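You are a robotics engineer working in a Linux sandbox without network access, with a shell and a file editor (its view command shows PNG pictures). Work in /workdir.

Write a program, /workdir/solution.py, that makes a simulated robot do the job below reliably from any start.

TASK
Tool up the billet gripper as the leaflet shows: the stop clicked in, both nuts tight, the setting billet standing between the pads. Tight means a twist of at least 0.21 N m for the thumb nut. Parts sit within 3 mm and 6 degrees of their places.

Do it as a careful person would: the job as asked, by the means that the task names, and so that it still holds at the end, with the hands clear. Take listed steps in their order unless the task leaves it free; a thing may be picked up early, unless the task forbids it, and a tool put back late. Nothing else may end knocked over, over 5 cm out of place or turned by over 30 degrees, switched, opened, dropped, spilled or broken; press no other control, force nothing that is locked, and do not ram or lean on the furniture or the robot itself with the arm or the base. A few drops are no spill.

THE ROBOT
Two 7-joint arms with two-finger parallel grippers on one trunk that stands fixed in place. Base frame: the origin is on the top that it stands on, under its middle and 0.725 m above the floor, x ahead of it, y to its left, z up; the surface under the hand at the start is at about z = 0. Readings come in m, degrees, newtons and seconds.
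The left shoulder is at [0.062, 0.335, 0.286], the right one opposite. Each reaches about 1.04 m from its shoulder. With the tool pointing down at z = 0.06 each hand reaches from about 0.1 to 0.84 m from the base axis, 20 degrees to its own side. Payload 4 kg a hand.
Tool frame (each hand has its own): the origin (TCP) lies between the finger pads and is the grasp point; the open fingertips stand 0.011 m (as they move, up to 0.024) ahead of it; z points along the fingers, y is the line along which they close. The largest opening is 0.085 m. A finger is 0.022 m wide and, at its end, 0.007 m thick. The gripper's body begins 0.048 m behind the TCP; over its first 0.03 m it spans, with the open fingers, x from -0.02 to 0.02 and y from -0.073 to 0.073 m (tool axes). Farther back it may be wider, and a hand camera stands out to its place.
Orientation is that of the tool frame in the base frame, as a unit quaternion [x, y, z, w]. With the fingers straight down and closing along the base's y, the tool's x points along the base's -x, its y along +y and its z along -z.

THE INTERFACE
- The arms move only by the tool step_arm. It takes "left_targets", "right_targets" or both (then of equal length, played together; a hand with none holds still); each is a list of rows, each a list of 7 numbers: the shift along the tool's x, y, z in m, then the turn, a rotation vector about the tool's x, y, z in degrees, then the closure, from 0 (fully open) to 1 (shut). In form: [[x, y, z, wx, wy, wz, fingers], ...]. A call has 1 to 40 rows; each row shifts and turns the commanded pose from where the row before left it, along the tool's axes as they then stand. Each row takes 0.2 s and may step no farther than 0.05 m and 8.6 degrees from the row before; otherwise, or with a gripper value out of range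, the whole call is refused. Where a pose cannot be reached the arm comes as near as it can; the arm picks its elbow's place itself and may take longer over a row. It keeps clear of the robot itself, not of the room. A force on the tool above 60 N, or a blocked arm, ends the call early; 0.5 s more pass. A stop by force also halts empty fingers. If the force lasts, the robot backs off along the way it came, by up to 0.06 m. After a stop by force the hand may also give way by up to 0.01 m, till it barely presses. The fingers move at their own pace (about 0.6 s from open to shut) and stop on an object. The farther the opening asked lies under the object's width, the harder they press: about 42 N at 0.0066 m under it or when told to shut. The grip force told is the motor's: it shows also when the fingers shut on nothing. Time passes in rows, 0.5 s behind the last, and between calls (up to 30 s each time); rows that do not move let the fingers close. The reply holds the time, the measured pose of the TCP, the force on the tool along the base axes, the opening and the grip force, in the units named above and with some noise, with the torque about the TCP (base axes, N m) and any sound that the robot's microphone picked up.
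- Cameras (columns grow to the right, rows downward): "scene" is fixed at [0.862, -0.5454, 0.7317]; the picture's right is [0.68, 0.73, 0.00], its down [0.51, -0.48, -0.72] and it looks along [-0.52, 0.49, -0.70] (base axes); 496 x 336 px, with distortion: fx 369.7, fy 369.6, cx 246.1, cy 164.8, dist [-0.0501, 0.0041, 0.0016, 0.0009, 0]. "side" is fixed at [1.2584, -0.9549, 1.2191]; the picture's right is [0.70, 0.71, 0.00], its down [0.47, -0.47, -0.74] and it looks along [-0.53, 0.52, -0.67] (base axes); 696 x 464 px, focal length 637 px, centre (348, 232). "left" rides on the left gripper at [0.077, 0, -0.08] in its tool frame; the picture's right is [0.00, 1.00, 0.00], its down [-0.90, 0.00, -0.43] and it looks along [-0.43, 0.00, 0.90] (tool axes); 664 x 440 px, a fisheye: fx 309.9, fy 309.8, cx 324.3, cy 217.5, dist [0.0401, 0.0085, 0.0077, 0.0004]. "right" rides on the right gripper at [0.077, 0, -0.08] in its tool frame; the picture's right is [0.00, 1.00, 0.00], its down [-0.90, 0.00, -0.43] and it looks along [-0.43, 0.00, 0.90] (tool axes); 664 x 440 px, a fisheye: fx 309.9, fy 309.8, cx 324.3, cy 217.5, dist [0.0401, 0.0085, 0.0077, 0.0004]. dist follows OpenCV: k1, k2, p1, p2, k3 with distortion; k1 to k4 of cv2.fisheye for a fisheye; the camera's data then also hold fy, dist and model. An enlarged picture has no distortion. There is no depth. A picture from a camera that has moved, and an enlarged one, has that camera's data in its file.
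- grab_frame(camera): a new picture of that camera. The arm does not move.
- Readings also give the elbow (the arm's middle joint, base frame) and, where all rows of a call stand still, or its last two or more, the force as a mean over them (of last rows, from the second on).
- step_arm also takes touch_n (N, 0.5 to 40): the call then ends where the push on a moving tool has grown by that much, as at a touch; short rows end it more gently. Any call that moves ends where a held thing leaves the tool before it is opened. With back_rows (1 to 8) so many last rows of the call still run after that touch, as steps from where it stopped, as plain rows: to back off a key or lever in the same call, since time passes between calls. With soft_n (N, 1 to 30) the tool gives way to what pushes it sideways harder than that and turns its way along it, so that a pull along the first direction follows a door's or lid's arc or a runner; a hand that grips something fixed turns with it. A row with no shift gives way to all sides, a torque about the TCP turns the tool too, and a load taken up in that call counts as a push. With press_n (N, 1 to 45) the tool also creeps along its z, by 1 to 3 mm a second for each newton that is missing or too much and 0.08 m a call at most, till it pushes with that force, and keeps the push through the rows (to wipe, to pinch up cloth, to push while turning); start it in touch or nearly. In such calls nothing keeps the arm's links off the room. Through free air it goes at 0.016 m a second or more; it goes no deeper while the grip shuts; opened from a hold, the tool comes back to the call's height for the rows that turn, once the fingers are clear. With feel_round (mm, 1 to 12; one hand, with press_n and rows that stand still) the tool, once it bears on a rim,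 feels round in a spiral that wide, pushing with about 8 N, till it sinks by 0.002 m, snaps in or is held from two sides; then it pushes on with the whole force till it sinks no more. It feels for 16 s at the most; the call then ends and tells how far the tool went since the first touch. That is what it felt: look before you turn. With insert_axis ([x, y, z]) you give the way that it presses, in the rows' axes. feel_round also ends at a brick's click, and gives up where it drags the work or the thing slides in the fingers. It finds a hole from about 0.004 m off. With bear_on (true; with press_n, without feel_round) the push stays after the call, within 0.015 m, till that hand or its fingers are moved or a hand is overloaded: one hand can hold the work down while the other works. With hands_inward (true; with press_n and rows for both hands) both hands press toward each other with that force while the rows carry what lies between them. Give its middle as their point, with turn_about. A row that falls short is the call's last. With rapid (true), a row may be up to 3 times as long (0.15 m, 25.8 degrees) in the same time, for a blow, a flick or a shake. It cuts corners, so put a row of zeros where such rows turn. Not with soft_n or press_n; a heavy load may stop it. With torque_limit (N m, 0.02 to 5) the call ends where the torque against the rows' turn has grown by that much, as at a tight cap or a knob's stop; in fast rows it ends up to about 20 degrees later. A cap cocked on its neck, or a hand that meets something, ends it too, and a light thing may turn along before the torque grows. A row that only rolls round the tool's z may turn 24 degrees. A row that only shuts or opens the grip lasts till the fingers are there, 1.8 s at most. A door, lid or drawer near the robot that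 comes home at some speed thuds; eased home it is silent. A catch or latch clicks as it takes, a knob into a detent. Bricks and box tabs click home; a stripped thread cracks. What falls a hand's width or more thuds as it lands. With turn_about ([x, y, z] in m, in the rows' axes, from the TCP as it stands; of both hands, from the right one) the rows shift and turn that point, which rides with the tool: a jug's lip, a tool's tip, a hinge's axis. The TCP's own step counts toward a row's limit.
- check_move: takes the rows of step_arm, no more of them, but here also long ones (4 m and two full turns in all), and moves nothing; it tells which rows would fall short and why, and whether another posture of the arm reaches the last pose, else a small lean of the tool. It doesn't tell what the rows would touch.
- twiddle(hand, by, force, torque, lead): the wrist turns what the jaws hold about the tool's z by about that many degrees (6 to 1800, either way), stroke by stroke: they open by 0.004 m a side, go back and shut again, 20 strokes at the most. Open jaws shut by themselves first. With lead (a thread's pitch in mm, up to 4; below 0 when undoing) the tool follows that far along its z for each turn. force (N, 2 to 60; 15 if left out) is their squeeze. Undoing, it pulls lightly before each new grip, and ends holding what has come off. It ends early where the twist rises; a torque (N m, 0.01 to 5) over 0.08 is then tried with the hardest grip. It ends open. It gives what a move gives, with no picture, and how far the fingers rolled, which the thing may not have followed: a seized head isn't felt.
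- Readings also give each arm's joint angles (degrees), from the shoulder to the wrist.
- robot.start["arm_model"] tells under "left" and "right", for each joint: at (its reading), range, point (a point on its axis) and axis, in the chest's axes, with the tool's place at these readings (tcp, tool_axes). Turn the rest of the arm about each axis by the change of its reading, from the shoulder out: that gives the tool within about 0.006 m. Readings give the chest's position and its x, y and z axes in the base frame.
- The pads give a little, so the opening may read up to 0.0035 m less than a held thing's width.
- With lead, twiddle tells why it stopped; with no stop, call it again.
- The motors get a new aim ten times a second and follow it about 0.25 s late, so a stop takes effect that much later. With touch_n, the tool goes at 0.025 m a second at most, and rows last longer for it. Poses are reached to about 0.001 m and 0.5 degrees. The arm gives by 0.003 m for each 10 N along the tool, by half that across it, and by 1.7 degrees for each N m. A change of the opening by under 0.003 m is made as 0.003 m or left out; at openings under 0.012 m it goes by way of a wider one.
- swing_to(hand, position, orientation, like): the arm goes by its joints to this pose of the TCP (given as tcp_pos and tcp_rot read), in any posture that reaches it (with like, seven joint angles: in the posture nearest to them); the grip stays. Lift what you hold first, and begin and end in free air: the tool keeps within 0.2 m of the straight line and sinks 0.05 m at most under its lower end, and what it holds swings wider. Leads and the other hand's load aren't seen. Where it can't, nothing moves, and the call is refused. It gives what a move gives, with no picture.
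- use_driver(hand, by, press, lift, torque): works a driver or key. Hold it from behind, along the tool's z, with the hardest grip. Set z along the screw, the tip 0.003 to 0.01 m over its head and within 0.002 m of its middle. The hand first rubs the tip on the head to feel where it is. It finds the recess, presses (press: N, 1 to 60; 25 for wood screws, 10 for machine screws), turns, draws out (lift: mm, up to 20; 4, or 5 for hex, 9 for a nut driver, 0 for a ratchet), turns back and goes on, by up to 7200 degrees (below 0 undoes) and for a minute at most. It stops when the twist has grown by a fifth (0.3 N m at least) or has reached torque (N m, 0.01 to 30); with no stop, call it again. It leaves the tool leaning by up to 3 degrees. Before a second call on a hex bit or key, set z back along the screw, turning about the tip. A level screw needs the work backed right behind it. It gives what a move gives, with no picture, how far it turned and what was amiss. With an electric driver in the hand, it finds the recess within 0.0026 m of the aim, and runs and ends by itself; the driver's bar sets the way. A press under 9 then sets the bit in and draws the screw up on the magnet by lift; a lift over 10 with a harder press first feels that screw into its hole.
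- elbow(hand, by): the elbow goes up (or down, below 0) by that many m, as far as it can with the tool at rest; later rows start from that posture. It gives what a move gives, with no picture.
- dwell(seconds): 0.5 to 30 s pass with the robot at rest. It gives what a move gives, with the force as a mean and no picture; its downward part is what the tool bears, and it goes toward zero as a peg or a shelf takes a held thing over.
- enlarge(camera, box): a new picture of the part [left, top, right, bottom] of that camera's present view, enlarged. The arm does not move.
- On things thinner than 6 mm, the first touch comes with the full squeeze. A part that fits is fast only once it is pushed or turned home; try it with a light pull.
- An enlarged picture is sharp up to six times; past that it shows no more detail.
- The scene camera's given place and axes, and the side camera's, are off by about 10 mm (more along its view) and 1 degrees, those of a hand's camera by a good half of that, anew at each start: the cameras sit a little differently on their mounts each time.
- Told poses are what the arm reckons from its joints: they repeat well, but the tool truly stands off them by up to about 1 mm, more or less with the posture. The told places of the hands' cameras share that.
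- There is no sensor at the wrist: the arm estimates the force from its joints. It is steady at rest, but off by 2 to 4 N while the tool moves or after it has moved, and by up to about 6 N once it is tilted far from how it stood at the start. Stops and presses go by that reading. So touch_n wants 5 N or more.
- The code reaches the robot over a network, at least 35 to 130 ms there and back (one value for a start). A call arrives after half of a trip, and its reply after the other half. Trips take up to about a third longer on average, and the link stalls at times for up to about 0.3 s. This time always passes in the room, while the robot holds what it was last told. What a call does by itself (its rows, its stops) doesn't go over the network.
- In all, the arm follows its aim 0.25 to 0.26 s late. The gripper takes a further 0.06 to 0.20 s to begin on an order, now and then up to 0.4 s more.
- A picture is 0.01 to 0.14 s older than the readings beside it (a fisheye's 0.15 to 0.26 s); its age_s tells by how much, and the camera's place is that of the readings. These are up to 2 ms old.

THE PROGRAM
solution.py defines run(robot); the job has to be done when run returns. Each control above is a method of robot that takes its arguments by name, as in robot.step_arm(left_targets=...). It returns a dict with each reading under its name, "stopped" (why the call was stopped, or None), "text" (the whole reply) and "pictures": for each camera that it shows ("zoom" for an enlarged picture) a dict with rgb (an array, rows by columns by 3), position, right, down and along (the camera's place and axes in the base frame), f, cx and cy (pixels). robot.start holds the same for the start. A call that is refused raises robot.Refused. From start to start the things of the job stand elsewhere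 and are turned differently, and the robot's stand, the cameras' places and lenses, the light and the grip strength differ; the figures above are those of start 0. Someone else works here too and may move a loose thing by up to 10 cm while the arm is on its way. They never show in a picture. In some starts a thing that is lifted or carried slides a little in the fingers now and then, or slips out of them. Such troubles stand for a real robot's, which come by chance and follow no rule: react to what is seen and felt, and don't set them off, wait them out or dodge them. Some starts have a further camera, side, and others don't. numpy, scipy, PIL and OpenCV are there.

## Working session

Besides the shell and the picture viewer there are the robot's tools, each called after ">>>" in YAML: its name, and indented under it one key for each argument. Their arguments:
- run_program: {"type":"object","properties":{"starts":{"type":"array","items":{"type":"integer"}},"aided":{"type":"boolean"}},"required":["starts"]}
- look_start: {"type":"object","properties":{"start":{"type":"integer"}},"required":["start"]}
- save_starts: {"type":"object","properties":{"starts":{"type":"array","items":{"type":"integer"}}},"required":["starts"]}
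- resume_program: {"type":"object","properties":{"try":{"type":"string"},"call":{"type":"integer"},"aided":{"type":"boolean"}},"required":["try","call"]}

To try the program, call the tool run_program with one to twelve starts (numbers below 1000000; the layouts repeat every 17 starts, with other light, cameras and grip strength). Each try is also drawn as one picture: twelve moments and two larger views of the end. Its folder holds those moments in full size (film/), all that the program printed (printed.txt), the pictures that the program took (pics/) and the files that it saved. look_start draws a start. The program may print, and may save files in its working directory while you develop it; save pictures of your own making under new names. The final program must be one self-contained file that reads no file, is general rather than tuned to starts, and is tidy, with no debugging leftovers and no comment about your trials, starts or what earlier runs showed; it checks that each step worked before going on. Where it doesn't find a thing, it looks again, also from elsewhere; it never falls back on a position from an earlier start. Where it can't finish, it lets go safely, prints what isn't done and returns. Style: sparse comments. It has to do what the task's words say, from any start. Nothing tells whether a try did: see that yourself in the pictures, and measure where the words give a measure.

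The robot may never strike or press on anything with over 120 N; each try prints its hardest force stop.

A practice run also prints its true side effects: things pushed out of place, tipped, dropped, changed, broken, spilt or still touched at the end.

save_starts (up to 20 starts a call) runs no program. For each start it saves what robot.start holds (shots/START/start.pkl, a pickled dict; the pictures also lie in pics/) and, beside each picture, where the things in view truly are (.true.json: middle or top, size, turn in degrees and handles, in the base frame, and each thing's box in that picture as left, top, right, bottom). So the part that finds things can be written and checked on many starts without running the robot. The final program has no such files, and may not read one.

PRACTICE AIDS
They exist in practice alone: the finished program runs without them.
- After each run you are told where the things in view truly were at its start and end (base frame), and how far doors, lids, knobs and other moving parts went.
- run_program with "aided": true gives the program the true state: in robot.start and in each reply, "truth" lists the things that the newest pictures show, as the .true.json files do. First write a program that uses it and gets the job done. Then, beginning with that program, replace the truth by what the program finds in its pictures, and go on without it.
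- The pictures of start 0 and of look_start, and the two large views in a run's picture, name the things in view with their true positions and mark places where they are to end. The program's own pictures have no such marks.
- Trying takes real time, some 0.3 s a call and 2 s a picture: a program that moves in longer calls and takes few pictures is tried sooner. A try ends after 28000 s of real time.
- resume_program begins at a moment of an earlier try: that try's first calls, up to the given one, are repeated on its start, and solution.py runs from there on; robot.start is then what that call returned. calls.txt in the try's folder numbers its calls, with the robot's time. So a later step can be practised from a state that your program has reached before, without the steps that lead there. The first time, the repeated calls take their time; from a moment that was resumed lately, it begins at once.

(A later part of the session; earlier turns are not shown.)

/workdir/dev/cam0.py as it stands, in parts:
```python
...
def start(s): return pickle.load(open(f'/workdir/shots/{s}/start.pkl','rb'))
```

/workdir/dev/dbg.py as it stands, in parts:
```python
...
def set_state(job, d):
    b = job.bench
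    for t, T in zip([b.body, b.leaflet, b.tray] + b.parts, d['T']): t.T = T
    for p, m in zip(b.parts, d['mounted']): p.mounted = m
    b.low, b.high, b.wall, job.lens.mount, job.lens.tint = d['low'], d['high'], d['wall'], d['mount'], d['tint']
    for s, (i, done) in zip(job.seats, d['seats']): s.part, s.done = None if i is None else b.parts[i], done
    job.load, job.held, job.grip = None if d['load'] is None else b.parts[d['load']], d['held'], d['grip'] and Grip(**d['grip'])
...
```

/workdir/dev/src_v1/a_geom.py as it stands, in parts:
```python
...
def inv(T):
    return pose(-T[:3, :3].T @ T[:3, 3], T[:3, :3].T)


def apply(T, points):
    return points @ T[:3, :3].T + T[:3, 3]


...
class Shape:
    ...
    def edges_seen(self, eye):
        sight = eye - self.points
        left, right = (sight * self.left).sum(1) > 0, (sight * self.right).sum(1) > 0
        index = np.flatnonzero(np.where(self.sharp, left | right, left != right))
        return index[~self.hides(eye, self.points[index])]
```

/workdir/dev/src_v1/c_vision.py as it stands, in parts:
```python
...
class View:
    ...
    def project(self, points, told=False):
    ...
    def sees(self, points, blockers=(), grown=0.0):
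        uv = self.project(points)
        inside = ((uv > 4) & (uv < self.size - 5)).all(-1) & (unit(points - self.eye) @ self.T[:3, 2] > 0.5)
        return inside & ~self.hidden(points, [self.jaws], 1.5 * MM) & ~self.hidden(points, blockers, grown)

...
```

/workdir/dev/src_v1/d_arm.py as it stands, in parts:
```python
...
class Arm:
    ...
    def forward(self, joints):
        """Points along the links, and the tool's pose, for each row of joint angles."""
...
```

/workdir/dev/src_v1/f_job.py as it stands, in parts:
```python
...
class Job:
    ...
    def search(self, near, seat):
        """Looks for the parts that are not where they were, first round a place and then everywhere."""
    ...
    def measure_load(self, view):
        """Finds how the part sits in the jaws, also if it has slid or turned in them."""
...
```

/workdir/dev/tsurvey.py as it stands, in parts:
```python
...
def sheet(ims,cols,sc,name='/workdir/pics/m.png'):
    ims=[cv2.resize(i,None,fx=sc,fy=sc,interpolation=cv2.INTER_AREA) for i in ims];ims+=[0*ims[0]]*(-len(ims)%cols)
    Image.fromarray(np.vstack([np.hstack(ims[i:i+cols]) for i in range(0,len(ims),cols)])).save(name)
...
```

View /workdir/runs/010_start21/film.png

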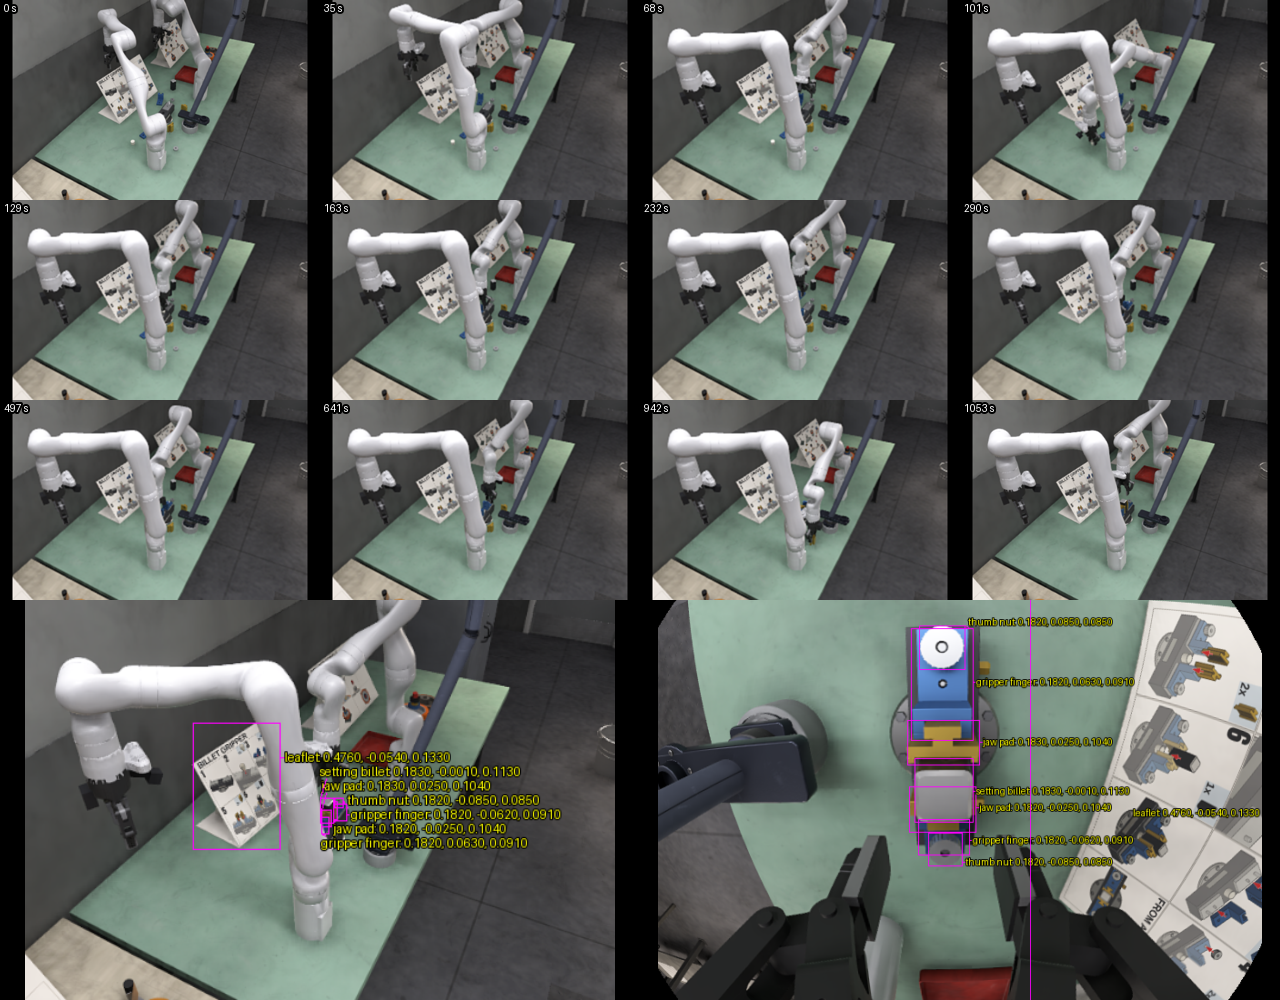

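```bash
cd /workdir
awk '$1>=147 && $1<=177' runs/010_start21/moves.txt | cut -c1-200; for s in 10 29; do echo $s; grep "twiddle" runs/010_start$s/log.txt | cut -c1-130; grep -o " w 0.0[0-9]* [0-9][0-9]\.[0-9]" runs/010_start$s/moves.txt | sort | uniq -c | sort -rn | head -5; done; tail -12 runs/010_start29/log.txt | cut -c1-200
```

```text
147 267.1 step_arm r [  3.9 198.1  79. ] yaw 120.5 tilt 180.0 F [0.7, 0.6, 1.7] Mz -0.07 w 0.0408 0.1 [95. 44. -2. 86.  1. 50. 24.] []
148 269.9 step_arm touch_n=8 r [  4.7 197.9  27.4] yaw 120.0 tilt 179.7 F [1.1, 0.2, 2.5] Mz 0.03 w 0.0408 0.2 [95. 49. -2. 88.  2. 44. 23.] []
149 271.1 step_arm r [  4.5 198.6  27.6] yaw 120.0 tilt 179.7 F [1.5, 0.1, 2.6] Mz 0.01 w 0.0283 21.0 [95. 49. -2. 88.  2. 44. 23.] []
150 272.1 step_arm r [  4.6 198.7  27.6] yaw 120.0 tilt 179.7 F [1.5, -0.2, 2.8] Mz 0.02 w 0.0283 20.7 [95. 49. -2. 88.  2. 44. 23.] []
151 275.1 step_arm r [  5.8 198.3 205.8] yaw 120.0 tilt 179.7 F [1.4, 0.7, -0.4] Mz 0.02 w 0.0283 21.3 [94. 35. -2. 77.  1. 68. 23.] []
152 277.6 swing_to r [  6.5 199.2 360.1] yaw 120.0 tilt 179.7 F [1.4, -0.9, -0.2] Mz 0.03 w 0.0283 20.9 [94. 32. -3. 54.  2. 95. 23.] []
153 280.0 swing_to r [133.6  97.2 280. ] yaw 74.9 tilt 179.7 F [1.1, 2.3, 0.6] Mz -0.01 w 0.0283 21.3 [79. 18. -2. 89.  0. 72. -6.] []
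154 281.8 swing_to r [133.2  97.1 159. ] yaw 75.0 tilt 179.7 F [0.7, 1.4, -0.5] Mz 0.1 w 0.0283 20.6 [ 78.  26.  -2. 102.   1.  52.  -6.] []
155 282.9 dwell seconds=0.5 r [133.3  97.4 159.5] yaw 75.0 tilt 179.7 F [0.7, 1.6, -0.8] Mz 0.11 w 0.0283 20.5 [ 78.  26.  -2. 102.   1.  52.  -6.] []
157 284.6 step_arm r [182.6  86.6 154.9] yaw 75.0 tilt 179.4 F [-0.3, 1.1, -1.2] Mz 0.05 w 0.0283 20.5 [ 72.  26.  -2. 103.   1.  50.   0.] []
158 286.2 step_arm r [182.5  86.4 128.8] yaw 75.0 tilt 179.4 F [0.5, 0.2, -1.3] Mz 0.14 w 0.0283 21.2 [ 72.  29.  -2. 104.   2.  46.  -0.] []
159 287.6 step_arm r [182.4  86.5 121.5] yaw 75.0 tilt 179.4 F [1.0, 0.0, -0.5] Mz 0.2 w 0.0283 20.5 [ 72.  30.  -2. 105.   2.  45.  -0.] []
160 290.2 step_arm touch_n=6 r [182.4  85.8 111.6] yaw 74.9 tilt 179.4 F [1.4, 0.6, 0.3] Mz 0.1 w 0.0283 20.5 [ 72.  31.  -2. 106.   2.  43.  -0.] ["stopped in row 10 (right hand): the force on the to
161 291.3 dwell seconds=0.5 r [182.4  85.8 111.6] yaw 74.9 tilt 179.4 F [1.4, 0.8, 0.2] Mz 0.1 w 0.0283 21.1 [ 72.  31.  -2. 106.   2.  43.  -0.] []
163 292.4 step_arm r [182.2  86.8 111.4] yaw 74.9 tilt 179.4 F [1.4, 0.8, -0.5] Mz 0.04 w 0.0408 0.0 [ 72.  31.  -2. 106.   2.  43.  -0.] []
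164 293.2 step_arm r [182.2  86.7 111.4] yaw 74.9 tilt 179.4 F [1.4, 0.7, -0.5] Mz 0.05 w 0.0408 0.2 [ 72.  31.  -2. 106.   2.  43.  -0.] []
165 294.0 step_arm r [182.8  85.2 112.4] yaw 74.9 tilt 179.8 F [0.9, 1.1, -1.1] Mz 0.06 w 0.0408 0.0 [ 72.  31.  -2. 105.   2.  44.   0.] []
166 343.2 twiddle by=720 lead=1.25 torque=0.2 r [182.7  85.8 110. ] yaw -105.3 tilt 179.6 F [1.2, 0.4, 1.6] Mz 0.08 w 0.0437 0.2 [  96.   34.   33.  106.  -25.   48. -155.] ['fingers rolled: 720.0', '
167 344.5 step_arm r [182.8  86.1 109.5] yaw -105.3 tilt 179.9 F [1.5, 0.2, 0.9] Mz 0.02 w 0.0404 0.0 [  96.   34.   34.  106.  -25.   48. -156.] []
168 403.1 twiddle by=720 lead=1.25 torque=0.2 r [182.4  85.2 106.8] yaw -105.3 tilt 179.2 F [2.0, -0.1, 0.3] Mz 0.04 w 0.0424 0.0 [  94.   34.   30.  106.  -24.   47. -156.] ['fingers rolled: 720.0', 
169 403.8 step_arm r [182.7  86.3 108.3] yaw -105.4 tilt 179.8 F [1.9, -0.4, -0.5] Mz 0.04 w 0.0424 0.1 [  95.   33.   31.  106.  -23.   47. -157.] []
170 462.2 twiddle by=720 lead=1.25 torque=0.2 r [182.5  85.7 105.6] yaw -105.8 tilt 179.5 F [-0.2, 0.9, -0.4] Mz 0.06 w 0.0424 0.1 [  94.   34.   30.  106.  -23.   46. -157.] ['fingers rolled: 720.0',
171 463.0 step_arm r [183.6  86.2 107.7] yaw -105.8 tilt 179.7 F [-0.5, 1.1, -0.4] Mz 0.02 w 0.0424 0.1 [  94.   33.   30.  106.  -22.   47. -158.] []
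172 484.5 twiddle by=720 lead=1.25 torque=0.2 r [182.8  85.6 108.1] yaw 52.0 tilt 179.9 F [1.2, 1.8, -1.5] Mz -0.05 w 0.0424 0.1 [ 64.  32. -13. 105.  10.  44. -31.] ['fingers rolled: 12.0', 'strokes:
173 497.4 twiddle by=20 lead=1.25 torque=0.25 r [183.   85.6 107.8] yaw 32.5 tilt 179.7 F [1.0, 0.3, 0.4] Mz 0.0 w 0.0432 0.0 [ 68.  32.  -8. 105.   6.  44. -46.] ['fingers rolled: 20.0', 'strokes: 2'
174 509.9 twiddle by=20 lead=1.25 torque=0.3 r [182.7  85.4 107.6] yaw -2.6 tilt 179.5 F [0.0, 0.1, 0.1] Mz 0.09 w 0.0439 0.1 [ 74.  31.   2. 105.  -2.  44. -74.] ['fingers rolled: 20.0', 'strokes: 2'
175 515.1 twiddle by=20 lead=1.25 torque=0.35 r [182.8  85.3 107.6] yaw -22.8 tilt 179.5 F [0.1, -0.2, -0.5] Mz 0.06 w 0.0432 0.0 [ 78.  31.   7. 106.  -6.  44. -90.] ['fingers rolled: 20.0', 'strokes
176 516.5 step_arm r [182.6  86.1 169.1] yaw -22.8 tilt 179.5 F [0.8, 1.1, -0.9] Mz 0.02 w 0.0404 0.1 [ 79.  25.   8. 101.  -5.  54. -92.] []
177 517.6 dwell seconds=0.5 r [182.6  86.  168.6] yaw -22.8 tilt 179.5 F [0.7, 1.2, -0.6] Mz 0.05 w 0.0404 0.1 [ 79.  26.   8. 101.  -5.  54. -92.] []
10
[274 c148 v29]    reply twiddle by=720 lead=1.25 torque=0.2 ['fingers rolled: 720.0', 'strokes: 5']
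[332 c150 v29]    reply twiddle by=720 lead=1.25 torque=0.2 ['fingers rolled: 720.0', 'strokes: 5']
[391 c152 v29]    reply twiddle by=720 lead=1.25 torque=0.2 ['fingers rolled: 720.0', 'strokes: 5']
[404 c154 v29]    reply twiddle by=720 lead=1.25 torque=0.2 ['fingers rolled: 11.0', 'strokes: 2', 'stopped: the twist at the wris
[416 c155 v29]    reply twiddle by=20 lead=1.25 torque=0.25 ['fingers rolled: 1.0', 'strokes: 2', 'stopped: the twist at the wrist
[427 c156 v29]    reply twiddle by=20 lead=1.25 torque=0.3 ['fingers rolled: 1.0', 'strokes: 2', 'stopped: the twist at the wrist 
[439 c157 v29]    reply twiddle by=20 lead=1.25 torque=0.35 ['fingers rolled: 1.0', 'strokes: 2', 'stopped: the twist at the wrist
[530 c187 v34]    reply twiddle by=720 lead=1.25 torque=0.2 ['fingers rolled: 720.0', 'strokes: 5']
[590 c189 v34]    reply twiddle by=720 lead=1.25 torque=0.2 ['fingers rolled: 720.0', 'strokes: 5']
[650 c191 v34]    reply twiddle by=720 lead=1.25 torque=0.2 ['fingers rolled: 720.0', 'strokes: 5']
[671 c193 v34]    reply twiddle by=720 lead=1.25 torque=0.2 ['fingers rolled: 2.0', 'strokes: 2', 'stopped: the twist at the wrist
[682 c194 v34]    reply twiddle by=20 lead=1.25 torque=0.25 ['fingers rolled: 1.0', 'strokes: 2', 'stopped: the twist at the wrist
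[694 c195 v34]    reply twiddle by=20 lead=1.25 torque=0.3 ['fingers rolled: 1.0', 'strokes: 2', 'stopped: the twist at the wrist 
[705 c196 v34]    reply twiddle by=20 lead=1.25 torque=0.35 ['fingers rolled: 1.0', 'strokes: 2', 'stopped: the twist at the wrist
      6  w 0.044 41.7
      6  w 0.0381 41.4
      6  w 0.0332 41.9
      5  w 0.044 41.9
      5  w 0.044 41.6
29
[340 c192 v34]    reply twiddle by=720 lead=1.25 torque=0.2 ['fingers rolled: 720.0', 'strokes: 5']
[399 c194 v34]    reply twiddle by=720 lead=1.25 torque=0.2 ['fingers rolled: 720.0', 'strokes: 5']
[459 c196 v34]    reply twiddle by=720 lead=1.25 torque=0.2 ['fingers rolled: 720.0', 'strokes: 5']
[480 c198 v34]    reply twiddle by=720 lead=1.25 torque=0.2 ['fingers rolled: 2.0', 'strokes: 2', 'stopped: the twist at the wrist
[492 c199 v34]    reply twiddle by=20 lead=1.25 torque=0.25 ['fingers rolled: 1.0', 'strokes: 2', 'stopped: the twist at the wrist
[497 c200 v34]    reply twiddle by=20 lead=1.25 torque=0.3 ['fingers rolled: 20.0', 'strokes: 1']
[502 c201 v34]    reply twiddle by=20 lead=1.25 torque=0.35 ['fingers rolled: 20.0', 'strokes: 1']
[616 c251 v42]    reply twiddle by=720 lead=1.25 torque=0.2 ['fingers rolled: 720.0', 'strokes: 5']
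[675 c253 v42]    reply twiddle by=720 lead=1.25 torque=0.2 ['fingers rolled: 720.0', 'strokes: 5']
[734 c255 v42]    reply twiddle by=720 lead=1.25 torque=0.2 ['fingers rolled: 720.0', 'strokes: 5']
[756 c257 v42]    reply twiddle by=720 lead=1.25 torque=0.2 ['fingers rolled: 11.0', 'strokes: 2', 'stopped: the twist at the wris
[767 c258 v42]    reply twiddle by=20 lead=1.25 torque=0.25 ['fingers rolled: 2.0', 'strokes: 2', 'stopped: the twist at the wrist
[772 c259 v42]    reply twiddle by=20 lead=1.25 torque=0.3 ['fingers rolled: 20.0', 'strokes: 1']
[785 c260 v42]    reply twiddle by=20 lead=1.25 torque=0.35 ['fingers rolled: 20.0', 'strokes: 2']
      8  w 0.0441 22.9
      8  w 0.0441 22.7
      7  w 0.038 22.6
      6  w 0.0441 23.0
      6  w 0.038 22.8
[978 c370 v61]   brought [ 0.09 -0.41 -0.2 ] None
[979 c371 v61]   brought [0.39 0.29 0.3 ] None
[981 c372 v61]   brought [-0.41  0.29 -0.1 ] None
[982 c373 v61]   brought [-0.09  0.31  0.19] None
[983 c374 v61]   brought [-0.01 -0.01  0.3 ] None
[992 c375 v61]   brought [-0.08 -1.18  1.19] stopped in row 39 (right hand): the force on the tool changed by as much as was asked; the commanded pose now lies on the row's line, as far along as the t
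[993 c377 v62] load setting billet 0.599 [-2.24 -0.57 -0.13  0.25 -1.65  0.1 ] 0.582 [-2.33 -0.58  0.12  0.22 -1.6   0.11]
[993 c377 v62] inserted 0 [-0.67 -3.43 -0.13 -1.84  0.34  0.1 ]
[997 c381 v63] body seen 0.938 [-0.12 -0.13  0.18  0.   -0.    0.  ]
[997 c381 v63]   mounted setting billet 0.703 [-0.52 -0.18  0.04  0.03 -0.02  0.01] [-3.7  0.9 73.9] yaw -0.1 tilt 2.5
[997 c381 v63] inspect setting billet True [-0.91 -3.67  0.9  -2.46  0.32 -0.14]
[997 c381 v63] SETBACK the setting billet is not seen in its place
```

```bash
cd /workdir && for s in 10 29; do grep "inserted\|inspect\|confirm\|gone\|refus\|load" runs/010_start$s/log.txt | cut -c1-150; done; grep -h route runs/010_*/log.txt | grep -v "\] 0 \[" | cut -c1-100
```

```text
[82 c39 v12] confirm end stop [262.7 -88.5   1.1] yaw -136.0 tilt 0.1 0.828 [-0.11  0.62 -0.05 -0.01  0.01 -0.  ]
[95 c48 v13] load end stop 0.861 [-0.94 -0.2   0.1  -0.06 -0.53 -0.  ] 0.85 [-1.06 -0.2   0.22 -0.06 -0.59 -0.  ]
[103 c54 v14] load end stop 0.884 [ 0.47 -0.08 -0.04 -0.08  0.2  -0.  ] 0.884 [ 0.5  -0.08 -0.08 -0.08  0.21 -0.  ]
[103 c54 v14] inserted 0 [ 0.73  0.77  1.9  -0.13 -0.39 -0.04]
[117 c64 v15] inspect end stop True [ 0.5   0.43  1.84 -0.1  -0.39 -0.04]
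[122 c70 v17] confirm gripper finger [ 479.1 -209.6    0.9] yaw 20.6 tilt 0.8 0.95 [ 0.42  0.54 -0.32  0.1   0.02  0.25]
[134 c78 v18] load gripper finger 0.929 [ 0.18 -0.51  0.34  0.55 -0.34 -0.2 ] 0.93 [ 0.15 -0.51  0.37  0.55 -0.34 -0.2 ]
[151 c89 v19] load gripper finger 0.926 [-0.61  0.21 -0.44 -0.05 -0.5  -0.09] 0.926 [-0.6   0.21 -0.46 -0.05 -0.5  -0.09]
[151 c89 v19] inserted 0 [-0.33 -0.43  0.68 -0.12  0.46  0.2 ]
[156 c93 v20] inspect gripper finger True [-0.57 -0.4   0.15 -0.15  0.37  0.15]
[161 c99 v22] confirm gripper finger [ 614.9 -260.     0.4] yaw 156.1 tilt 0.4 0.922 [ 0.41  0.1  -0.69  0.02  0.06  0.09]
[172 c107 v23] load gripper finger 0.987 [-0.1  -0.21  0.45 -0.02 -0.95 -0.23] 0.99 [-0.1  -0.21  0.46 -0.02 -0.94 -0.24]
[188 c117 v24] load gripper finger 0.89 [-0.15 -0.    0.27 -0.08  0.01 -0.04] 0.886 [-0.14 -0.    0.29 -0.08  0.07 -0.04]
[188 c117 v24] inserted 0 [0.1  0.02 0.52 0.09 0.19 0.2 ]
[192 c121 v25] inspect gripper finger True [ 0.08 -0.12 -0.16  0.03  0.13  0.15]
[200 c128 v27] confirm thumb nut [295.2 -15.9   0.8] yaw -131.6 tilt 0.0 0.909 [ 0.08  0.26  0.01 -0.01  0.   -0.  ]
[211 c136 v28] load thumb nut 0.977 [ 0.26 -0.55 -0.07 -0.04 -0.87  0.  ] 0.978 [ 0.29 -0.55 -0.11 -0.04 -0.86  0.  ]
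[222 c144 v29] load thumb nut 1.0 [ 0.65  0.26  0.12 -0.03  0.12  0.  ] 1.0 [ 0.55  0.26  0.24 -0.03  0.04  0.  ]
[222 c144 v29] inserted 0 [ 0.22  0.97  8.13  0.01 -0.02  0.08]
[442 c160 v30] inspect thumb nut True [-0.4   0.    0.47 -0.   -0.03 -0.  ]
[451 c167 v32] confirm thumb nut [ 597.8 -151.5    0.5] yaw 118.6 tilt 0.0 0.942 [ 0.25 -0.03 -0.01  0.    0.   -0.  ]
[467 c175 v33] load thumb nut 1.0 [-0.16 -0.3   0.4   0.01 -0.33  0.  ] 1.0 [-0.54 -0.29  0.8   0.01 -0.63  0.  ]
[478 c183 v34] load thumb nut 0.989 [ 0.24 -0.03  0.   -0.02 -0.03  0.  ] 0.989 [ 0.24 -0.03  0.01 -0.02 -0.03  0.  ]
[478 c183 v34] inserted 0 [0.58 0.56 8.2  0.   0.23 0.07]
[708 c199 v35] inspect thumb nut True [ 0.36  0.13 -0.13 -0.01  0.04  0.  ]
[713 c205 v37] confirm jaw pad [675.7 -43.8  -0. ] yaw 12.1 tilt 0.7 0.804 [ 0.68  0.49 -0.22 -0.    0.07  0.28]
[733 c214 v38] load jaw pad 0.95 [-0.78 -0.28  0.51  0.04 -2.38  0.07] 0.957 [-0.84 -0.27  0.7   0.03 -2.3   0.04]
[751 c225 v39] load jaw pad 0.53 [ 2.65  0.24 -0.13 -0.05  2.38  0.04] 0.531 [ 2.61  0.25 -0.04 -0.06  2.41  0.03]
[751 c225 v39] inserted 0 [-3.08  0.49  2.05  0.    2.19 -0.08]
[755 c228 v40] load jaw pad 0.957 [-2.86  0.04  0.36 -0.13 -2.5  -0.13] 0.957 [-2.88  0.04  0.42 -0.12 -2.48 -0.13]
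[766 c234 v41] load jaw pad 0.538 [ 2.62  0.28 -0.32  0.03  2.58  0.02] 0.535 [ 2.76  0.18 -0.56  0.09  2.52  0.05]
[766 c234 v41] inserted 1 [-2.94 -0.08  1.72  0.21  2.39  0.02]
[770 c238 v42] inspect jaw pad True [-2.67 -0.56  0.98  0.19  2.5   0.09]
[777 c245 v44] confirm jaw pad [424.2  20.4   0.7] yaw -169.4 tilt 0.6 1.0 [-0.18  0.04 -0.08 -0.07 -0.09 -0.13]
[796 c254 v45] load jaw pad 0.897 [-0.66 -0.28  0.05  0.1  -0.84 -0.27] 0.897 [-0.65 -0.28  0.04  0.1  -0.85 -0.27]
[814 c265 v46] load jaw pad 0.539 [ 0.62 -0.04  0.23 -0.09  0.61  0.04] 0.539 [ 0.49 -0.07  0.44 -0.06  0.67  0.07]
[814 c265 v46] inserted 0 [ 0.7  -0.32  0.94 -0.08 -0.6   0.08]
[819 c269 v47] inspect jaw pad True [ 0.04 -0.59  0.44 -0.13 -0.5   0.38]
[828 c275 v49] confirm setting billet [712.6  21.9  -0.3] yaw 149.7 tilt 0.3 0.806 [ 0.08  0.61  0.05 -0.    0.    1.55]
[843 c284 v50] load setting billet 0.828 [ 0.09 -0.11 -0.45 -0.21 -0.56  0.16] 0.796 [ 0.18 -0.14 -0.64 -0.2  -0.59  0.16]
[857 c295 v52] confirm setting billet [ 619.7 -220.3    0.5] yaw 179.8 tilt 0.3 0.766 [-0.08 -1.28 -0.08  0.    0.06 -0.14]
[868 c303 v53] load setting billet 0.863 [-0.52  0.03  0.78 -0.14 -0.66 -0.09] 0.913 [-0.65  0.08  1.18 -0.18 -0.54 -0.08]
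[887 c313 v54] load setting billet 0.655 [ 0.36 -0.05  0.2   0.17  0.03 -0.14] 0.636 [ 0.3   0.02  0.38  0.14  0.11 -0.09]
[887 c313 v54] inserted 0 [ 0.24 -0.57  0.62 -0.04 -0.17  0.11]
[891 c317 v55] inspect setting billet True [-1.02 -1.55  0.31  0.02  0.78  0.77]
[81 c41 v12] confirm end stop [231.2 332.5  -0.3] yaw -61.5 tilt 0.0 0.801 [ 0.61 -0.34  0.01 -0.   -0.    0.  ]
[94 c50 v13] load end stop 0.905 [-0.3  -0.25 -0.17 -0.02 -0.37 -0.  ] 0.917 [-0.16 -0.24 -0.36 -0.03 -0.36 -0.  ]
[106 c60 v14] load end stop 0.884 [ 0.19  0.08 -0.28 -0.04 -0.05  0.  ] 0.926 [ 0.52  0.09 -0.65 -0.04  0.03  0.  ]
[106 c60 v14] inserted 0 [ 0.51  0.27 10.19 -0.01 -0.08  0.  ]
[108 c63 v15] load end stop 0.892 [ 0.12  0.1  -0.2  -0.    0.32  0.  ] 0.871 [ 0.33  0.1  -0.48 -0.    0.32  0.  ]
[119 c72 v16] load end stop 0.854 [ 0.36 -0.03 -0.22 -0.05 -0.12  0.  ] 0.857 [ 0.51 -0.02 -0.4  -0.05 -0.09  0.  ]
[119 c72 v16] inserted 1 [-0.    0.51  1.82  0.17 -0.18  0.09]
[131 c82 v17] inspect end stop True [ 0.14  0.49  1.27  0.13 -0.15  0.09]
[140 c89 v19] confirm gripper finger [338.8 -72.3  -0.1] yaw 152.0 tilt 0.3 0.893 [ 0.12  0.48 -0.08  0.02  0.   -0.02]
[155 c98 v20] load gripper finger 0.98 [-0.21 -0.4  -0.25  0.09 -0.8  -0.49] 0.98 [-0.21 -0.4  -0.3   0.09 -0.91 -0.49]
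[170 c108 v21] load gripper finger 0.931 [-0.03  0.31 -0.07  0.07 -0.38  0.07] 0.928 [-0.03  0.31 -0.1   0.07 -0.44  0.07]
[170 c108 v21] inserted 0 [ 0.72  0.58  0.19 -0.24  0.09 -0.25]
[174 c112 v22] inspect gripper finger True [ 0.38  0.23 -0.01 -0.3   0.04 -0.24]
[187 c120 v24] confirm gripper finger [307.6 286.6  -1.3] yaw 166.7 tilt 0.3 0.941 [ 0.35 -0.8   0.52 -0.03 -0.03 -0.35]
[202 c129 v25] load gripper finger 0.922 [ 0.01 -0.34 -1.62 -0.24 -0.4   0.1 ] 0.927 [ 0.11 -0.33 -1.76 -0.25 -0.4   0.11]
[217 c139 v26] load gripper finger 0.911 [-0.33  0.06  0.14 -0.    0.02  0.04] 0.911 [-0.34  0.06  0.15 -0.01  0.02  0.04]
[217 c139 v26] inserted 0 [-0.02 -0.35  0.25 -0.33 -0.08 -0.  ]
[221 c143 v27] inspect gripper finger True [-0.28  0.04  0.04 -0.39  0.   -0.04]
[230 c150 v29] confirm thumb nut [ 197.5 -171.    -0.1] yaw -136.8 tilt 0.0 0.913 [-0.13  0.45  0.06 -0.    0.01  0.  ]
[245 c158 v30] load thumb nut 0.966 [ 0.78 -0.24  0.44  0.    0.05 -0.  ] 0.969 [ 0.17 -0.26  1.09  0.   -0.37  0.  ]
[262 c169 v32] confirm thumb nut [380.9 -59.3   0.5] yaw -135.1 tilt 0.2 0.886 [ 0.19  0.35 -0.   -0.    0.01  0.  ]
[275 c178 v33] load thumb nut 0.985 [0.78 0.09 0.39 0.   0.11 0.  ] 0.984 [ 0.39  0.07  0.78  0.01 -0.2  -0.  ]
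[288 c188 v34] load thumb nut 0.982 [ 0.09 -0.21 -0.01 -0.01 -0.16 -0.  ] 0.982 [ 0.1  -0.21 -0.02 -0.01 -0.15 -0.  ]
[288 c188 v34] inserted 0 [ 0.07  0.53  8.26 -0.04 -0.31  0.01]
[505 c204 v35] inspect thumb nut True [ 0.28  0.18  0.31 -0.03  0.03 -0.  ]
[514 c211 v37] confirm thumb nut [ 77.2 235.8   0.4] yaw 136.9 tilt 0.1 0.908 [ 0.72  0.05  0.02  0.    0.   -0.  ]
[526 c219 v38] load thumb nut 1.0 [-0.46  0.12  0.38  0.01 -0.16 -0.  ] 1.0 [-1.03  0.09  1.    0.01 -0.52 -0.  ]
[542 c230 v40] confirm thumb nut [ 79.5 179.6   0.5] yaw -134.8 tilt 0.4 0.921 [-0.37  0.07  0.01 -0.01  0.    0.  ]
[554 c239 v41] load thumb nut 1.0 [ 0.78 -0.13  0.59 -0.04  0.37  0.  ] 1.0 [ 0.02 -0.11  1.37 -0.05 -0.17  0.  ]
[564 c247 v42] load thumb nut 0.989 [0.12 0.2  0.36 0.05 0.37 0.  ] 1.0 [-0.35  0.19  0.85  0.04  0.01  0.  ]
[564 c247 v42] inserted 0 [ 0.81  0.6   9.05  0.23 -0.23  0.21]
[788 c263 v43] inspect thumb nut True [ 0.39  0.06  0.55  0.    0.04 -0.  ]
[804 c270 v45] confirm jaw pad [178.8 -33.3  -0. ] yaw -121.9 tilt 0.7 0.878 [ 0.64  0.28 -0.12  0.04 -0.08  1.92]
[824 c279 v46] load jaw pad 0.932 [-1.67 -0.16 -0.62  0.02 -1.64  0.15] 0.94 [-1.32 -0.11 -1.41 -0.02 -2.03  0.05]
[840 c289 v47] load jaw pad 0.541 [-1.23  0.02 -0.09  0.01 -1.02 -0.08] 0.54 [-1.07  0.09 -0.32 -0.   -1.09 -0.08]
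[840 c289 v47] inserted 0 [-0.05 -1.33  0.24 -1.34 -0.05  0.02]
[844 c293 v48] inspect jaw pad True [ 0.39 -1.57  0.63 -1.59 -0.11 -0.59]
[853 c299 v50] confirm jaw pad [279.7 221.2   1. ] yaw 94.5 tilt 0.6 0.884 [ 0.76  0.25  0.04 -0.02  0.03 -0.31]
[872 c309 v51] load jaw pad 0.959 [-1.08 -0.03  0.29 -0.47 -0.93 -0.02] 0.971 [-1.18 -0.05  0.61 -0.46 -0.79  0.01]
[887 c320 v53] confirm jaw pad [ 80.4 180.1   0.6] yaw -119.4 tilt 0.5 0.974 [-0.08  0.15 -0.17  0.15  0.06  0.39]
[914 c329 v54] load jaw pad 0.854 [-1.44  0.05 -0.13 -0.29 -0.61  0.23] 0.868 [-1.35  0.09 -0.34 -0.32 -0.71  0.21]
[926 c335 v55] load jaw pad 0.479 [-1.39  0.09  0.32 -0.28 -1.38  0.02] 0.529 [12.53 -1.11 -7.26  0.05  6.08  0.12]
[926 c335 v55] inserted 0 [  0.98 -11.87   8.33  -5.49  -0.1   -0.09]
[929 c338 v56] load jaw pad 0.548 [ 0.48  0.09  0.04 -0.    0.19  0.04] 0.93 [-12.34   1.2    6.87  -0.23  -6.81  -0.08]
[945 c349 v57] load jaw pad 0.503 [-0.63 -0.03  0.27  0.   -0.49  0.06] 0.499 [-0.82 -0.03  0.59  0.   -0.36  0.03]
[945 c349 v57] inserted 1 [ 0.72  0.57  1.07  0.76 -0.09 -0.11]
[950 c353 v58] inspect jaw pad True [ 0.23  1.11  0.79  0.41 -0.02 -0.21]
[956 c359 v60] confirm setting billet [ 76.2 -74.5  -0.4] yaw 156.1 tilt 0.7 0.836 [ 0.59  0.86  0.06 -0.01 -0.05  1.14]
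[974 c367 v61] load setting billet 0.912 [ 0.55  0.19 -0.86 -0.06  0.25  0.  ] 0.878 [ 0.69  0.23 -1.36 -0.09  0.05  0.08]
[993 c377 v62] load setting billet 0.599 [-2.24 -0.57 -0.13  0.25 -1.65  0.1 ] 0.582 [-2.33 -0.58  0.12  0.22 -1.6   0.11]
[993 c377 v62] inserted 0 [-0.67 -3.43 -0.13 -1.84  0.34  0.1 ]
[997 c381 v63] inspect setting billet True [-0.91 -3.67  0.9  -2.46  0.32 -0.14]
[722 c210 v37] route [0, 9, 1] 0.008 [ 36.  34.   0.  78.  -0.  69. 144.]
[822 c270 v47] route [0, 1] 0.016 [ 36.  64.  -0.  28.  14.  82. -69.]
[836 c280 v49] route [0, 12, 1] 0.008 [ 13.  31.   0.  96.   6.  39. -17.]
[86 c36 v10] route [0, 7, 1] 0.008 [73. 53. -0. 57.  0. 70. -1.]
[105 c47 v12] route [0, 1] 0.008 [ 61.  20.  -0. 120.   0.  40.  -2.]
[72 c35 v10] route [0, 7, 1] 0.008 [76. 63.  0. 37.  0. 80. 43.]
[88 c46 v12] route [0, 3, 1] 0.008 [74. 31. -0. 99.  0. 50.  1.]
[175 c113 v22] route [0, 4, 10, 1] 0.008 [70. 58.  0. 47.  0. 75. 97.]
[195 c125 v24] route [0, 7, 1] 0.008 [ 73.  22.  -0. 105.   0.  53.  17.]
[521 c216 v37] route [0, 1] 0.008 [ 77.  44.   0.  63. -11.  84. -45.]
[537 c225 v38] route [0, 1] 0.008 [ 87.  39.   0.  90.  -0.  51. -42.]
[861 c304 v50] route [0, 9, 11, 1] 0.008 [88. 37.  0. 89.  0. 55. 62.]
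```

```bash
cd /workdir && cat > dev/nutturn.py <<'E'
"""Tool yaw summed over the time a nut is held before it is screwed."""
import re,sys
for d in sys.argv[1:]:
    held=False;tot=0;out=[];first=None
    for l in open(f'/workdir/runs/{d}/moves.txt'):
        m=re.search(r' r \[(.*?)\] yaw (\S+) .* w (\S+) (\S+) ',l)
        if not m: continue
        yaw,w,f=map(float,m.groups()[1:]);h=f>8 and .027<w<.031
        if h and held: tot+=(yaw-last+180)%360-180
        if h and first is None: first=m.group(1).split()[:2]
        held,last=h,yaw
        if h: F=f
        if 'twiddle' in l and first: out.append((first,round(tot,1),F));tot=0;first=None
    print(d,out)
E
python dev/nutturn.py 010_start10 010_start21 010_start29
cat > dev/vw.py <<'E'
from tsurvey import *
def stream(f):
    f=open(f,'rb');o=[]
    while True:
        try:o.append(pickle.load(f))
        except EOFError:return o
class R: start=None
def load_run(d):
    D=stream(f'/workdir/runs/{d}/views.pkl')
    files=sorted((f for f in glob.glob(f'/workdir/runs/{d}/pics/*.png') if not os.path.basename(f).startswith('000_')),key=lambda f:int(os.path.basename(f).split('_')[0]))
    for v,f in zip(D,files[-len(D):]): v['file']=f
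    return {v['n']:v for v in D}
def job_at(v):
    R.start=R.start or pickle.load(open('/workdir/shots/0/start.pkl','rb'))
    job=Job(R);set_state(job,v['state']);job.arm.T,job.arm.joints,job.arm.width=v['T'],v['joints'],v['width']
    job.idle.joints=v['idle'];job.idle.T=job.idle.forward(v['idle'])[1][0]
    return job,view_of(v,job.lens)
def view_of(v,lens):
    return View(dict(v['picture'],rgb=np.array(Image.open(v['file']).convert('RGB'))),lens,v['T'],v['width'])
if __name__=='__main__':
    D=load_run(sys.argv[1]);ims=[]
    for n in map(int,sys.argv[4:]):
        im=np.array(Image.open(D[n]['file']).convert('RGB'));ims.append(np.pad(im,((0,664-im.shape[0]),(0,664-im.shape[1]),(0,0))))
    sheet(ims,int(sys.argv[2]),float(sys.argv[3]))
E
cd dev; python - <<'E'
from vw import *
ims=[]
for d,n in(('010_start10',38),('010_start21',49),('010_start10',53),('010_start21',57)):
    D=load_run(d);job,v=job_at(D[n]);job.measure_load(v)
    im=v.picture['rgb'];T=job.load.T;sh=job.load.kind.shape
    im=cv2.resize((255*(im[330:664,160:500]/255.)**.6).astype(np.uint8),None,fx=2,fy=2,interpolation=cv2.INTER_CUBIC)
    P=apply(T,sh.points[sh.edges_seen(apply(inv(T),v.eye))])
    for u in (v.project(P[v.sees(P)])-[160,330]+.5)*2-.5: cv2.circle(im,(int(u[0]*16),int(u[1]*16)),14,(255,0,0),-1,cv2.LINE_AA,4)
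    ims.append(im)
sheet(ims,2,1)
E
```

```text
010_start10 [(['295.5', '-15.3'], -3.5, 42.1), (['598.3', '-151.1'], 106.3, 41.7)]
010_start21 [(['4.5', '198.6'], -45.1, 21.1), (['213.3', '-192.7'], -16.4, 20.8)]
010_start29 [(['201.9', '-167.6'], 166.6, 22.2), (['80.4', '232.2'], 88.0, 22.8)]
load jaw pad 0.95 [-0.78 -0.28  0.51  0.04 -2.38  0.07] 0.957 [-0.84 -0.27  0.7   0.03 -2.3   0.04]
load jaw pad 0.946 [-0.68  0.16  0.12 -0.01 -1.27  0.09] 0.946 [-0.68  0.16  0.12 -0.01 -1.28  0.09]
load setting billet 0.863 [-0.52  0.03  0.78 -0.14 -0.66 -0.09] 0.913 [-0.65  0.08  1.18 -0.18 -0.54 -0.08]
load jaw pad 0.91 [-0.55 -0.04 -0.1  -0.06 -1.25  0.03] 0.897 [-0.57 -0.05 -0.06 -0.05 -1.24  0.03]
```

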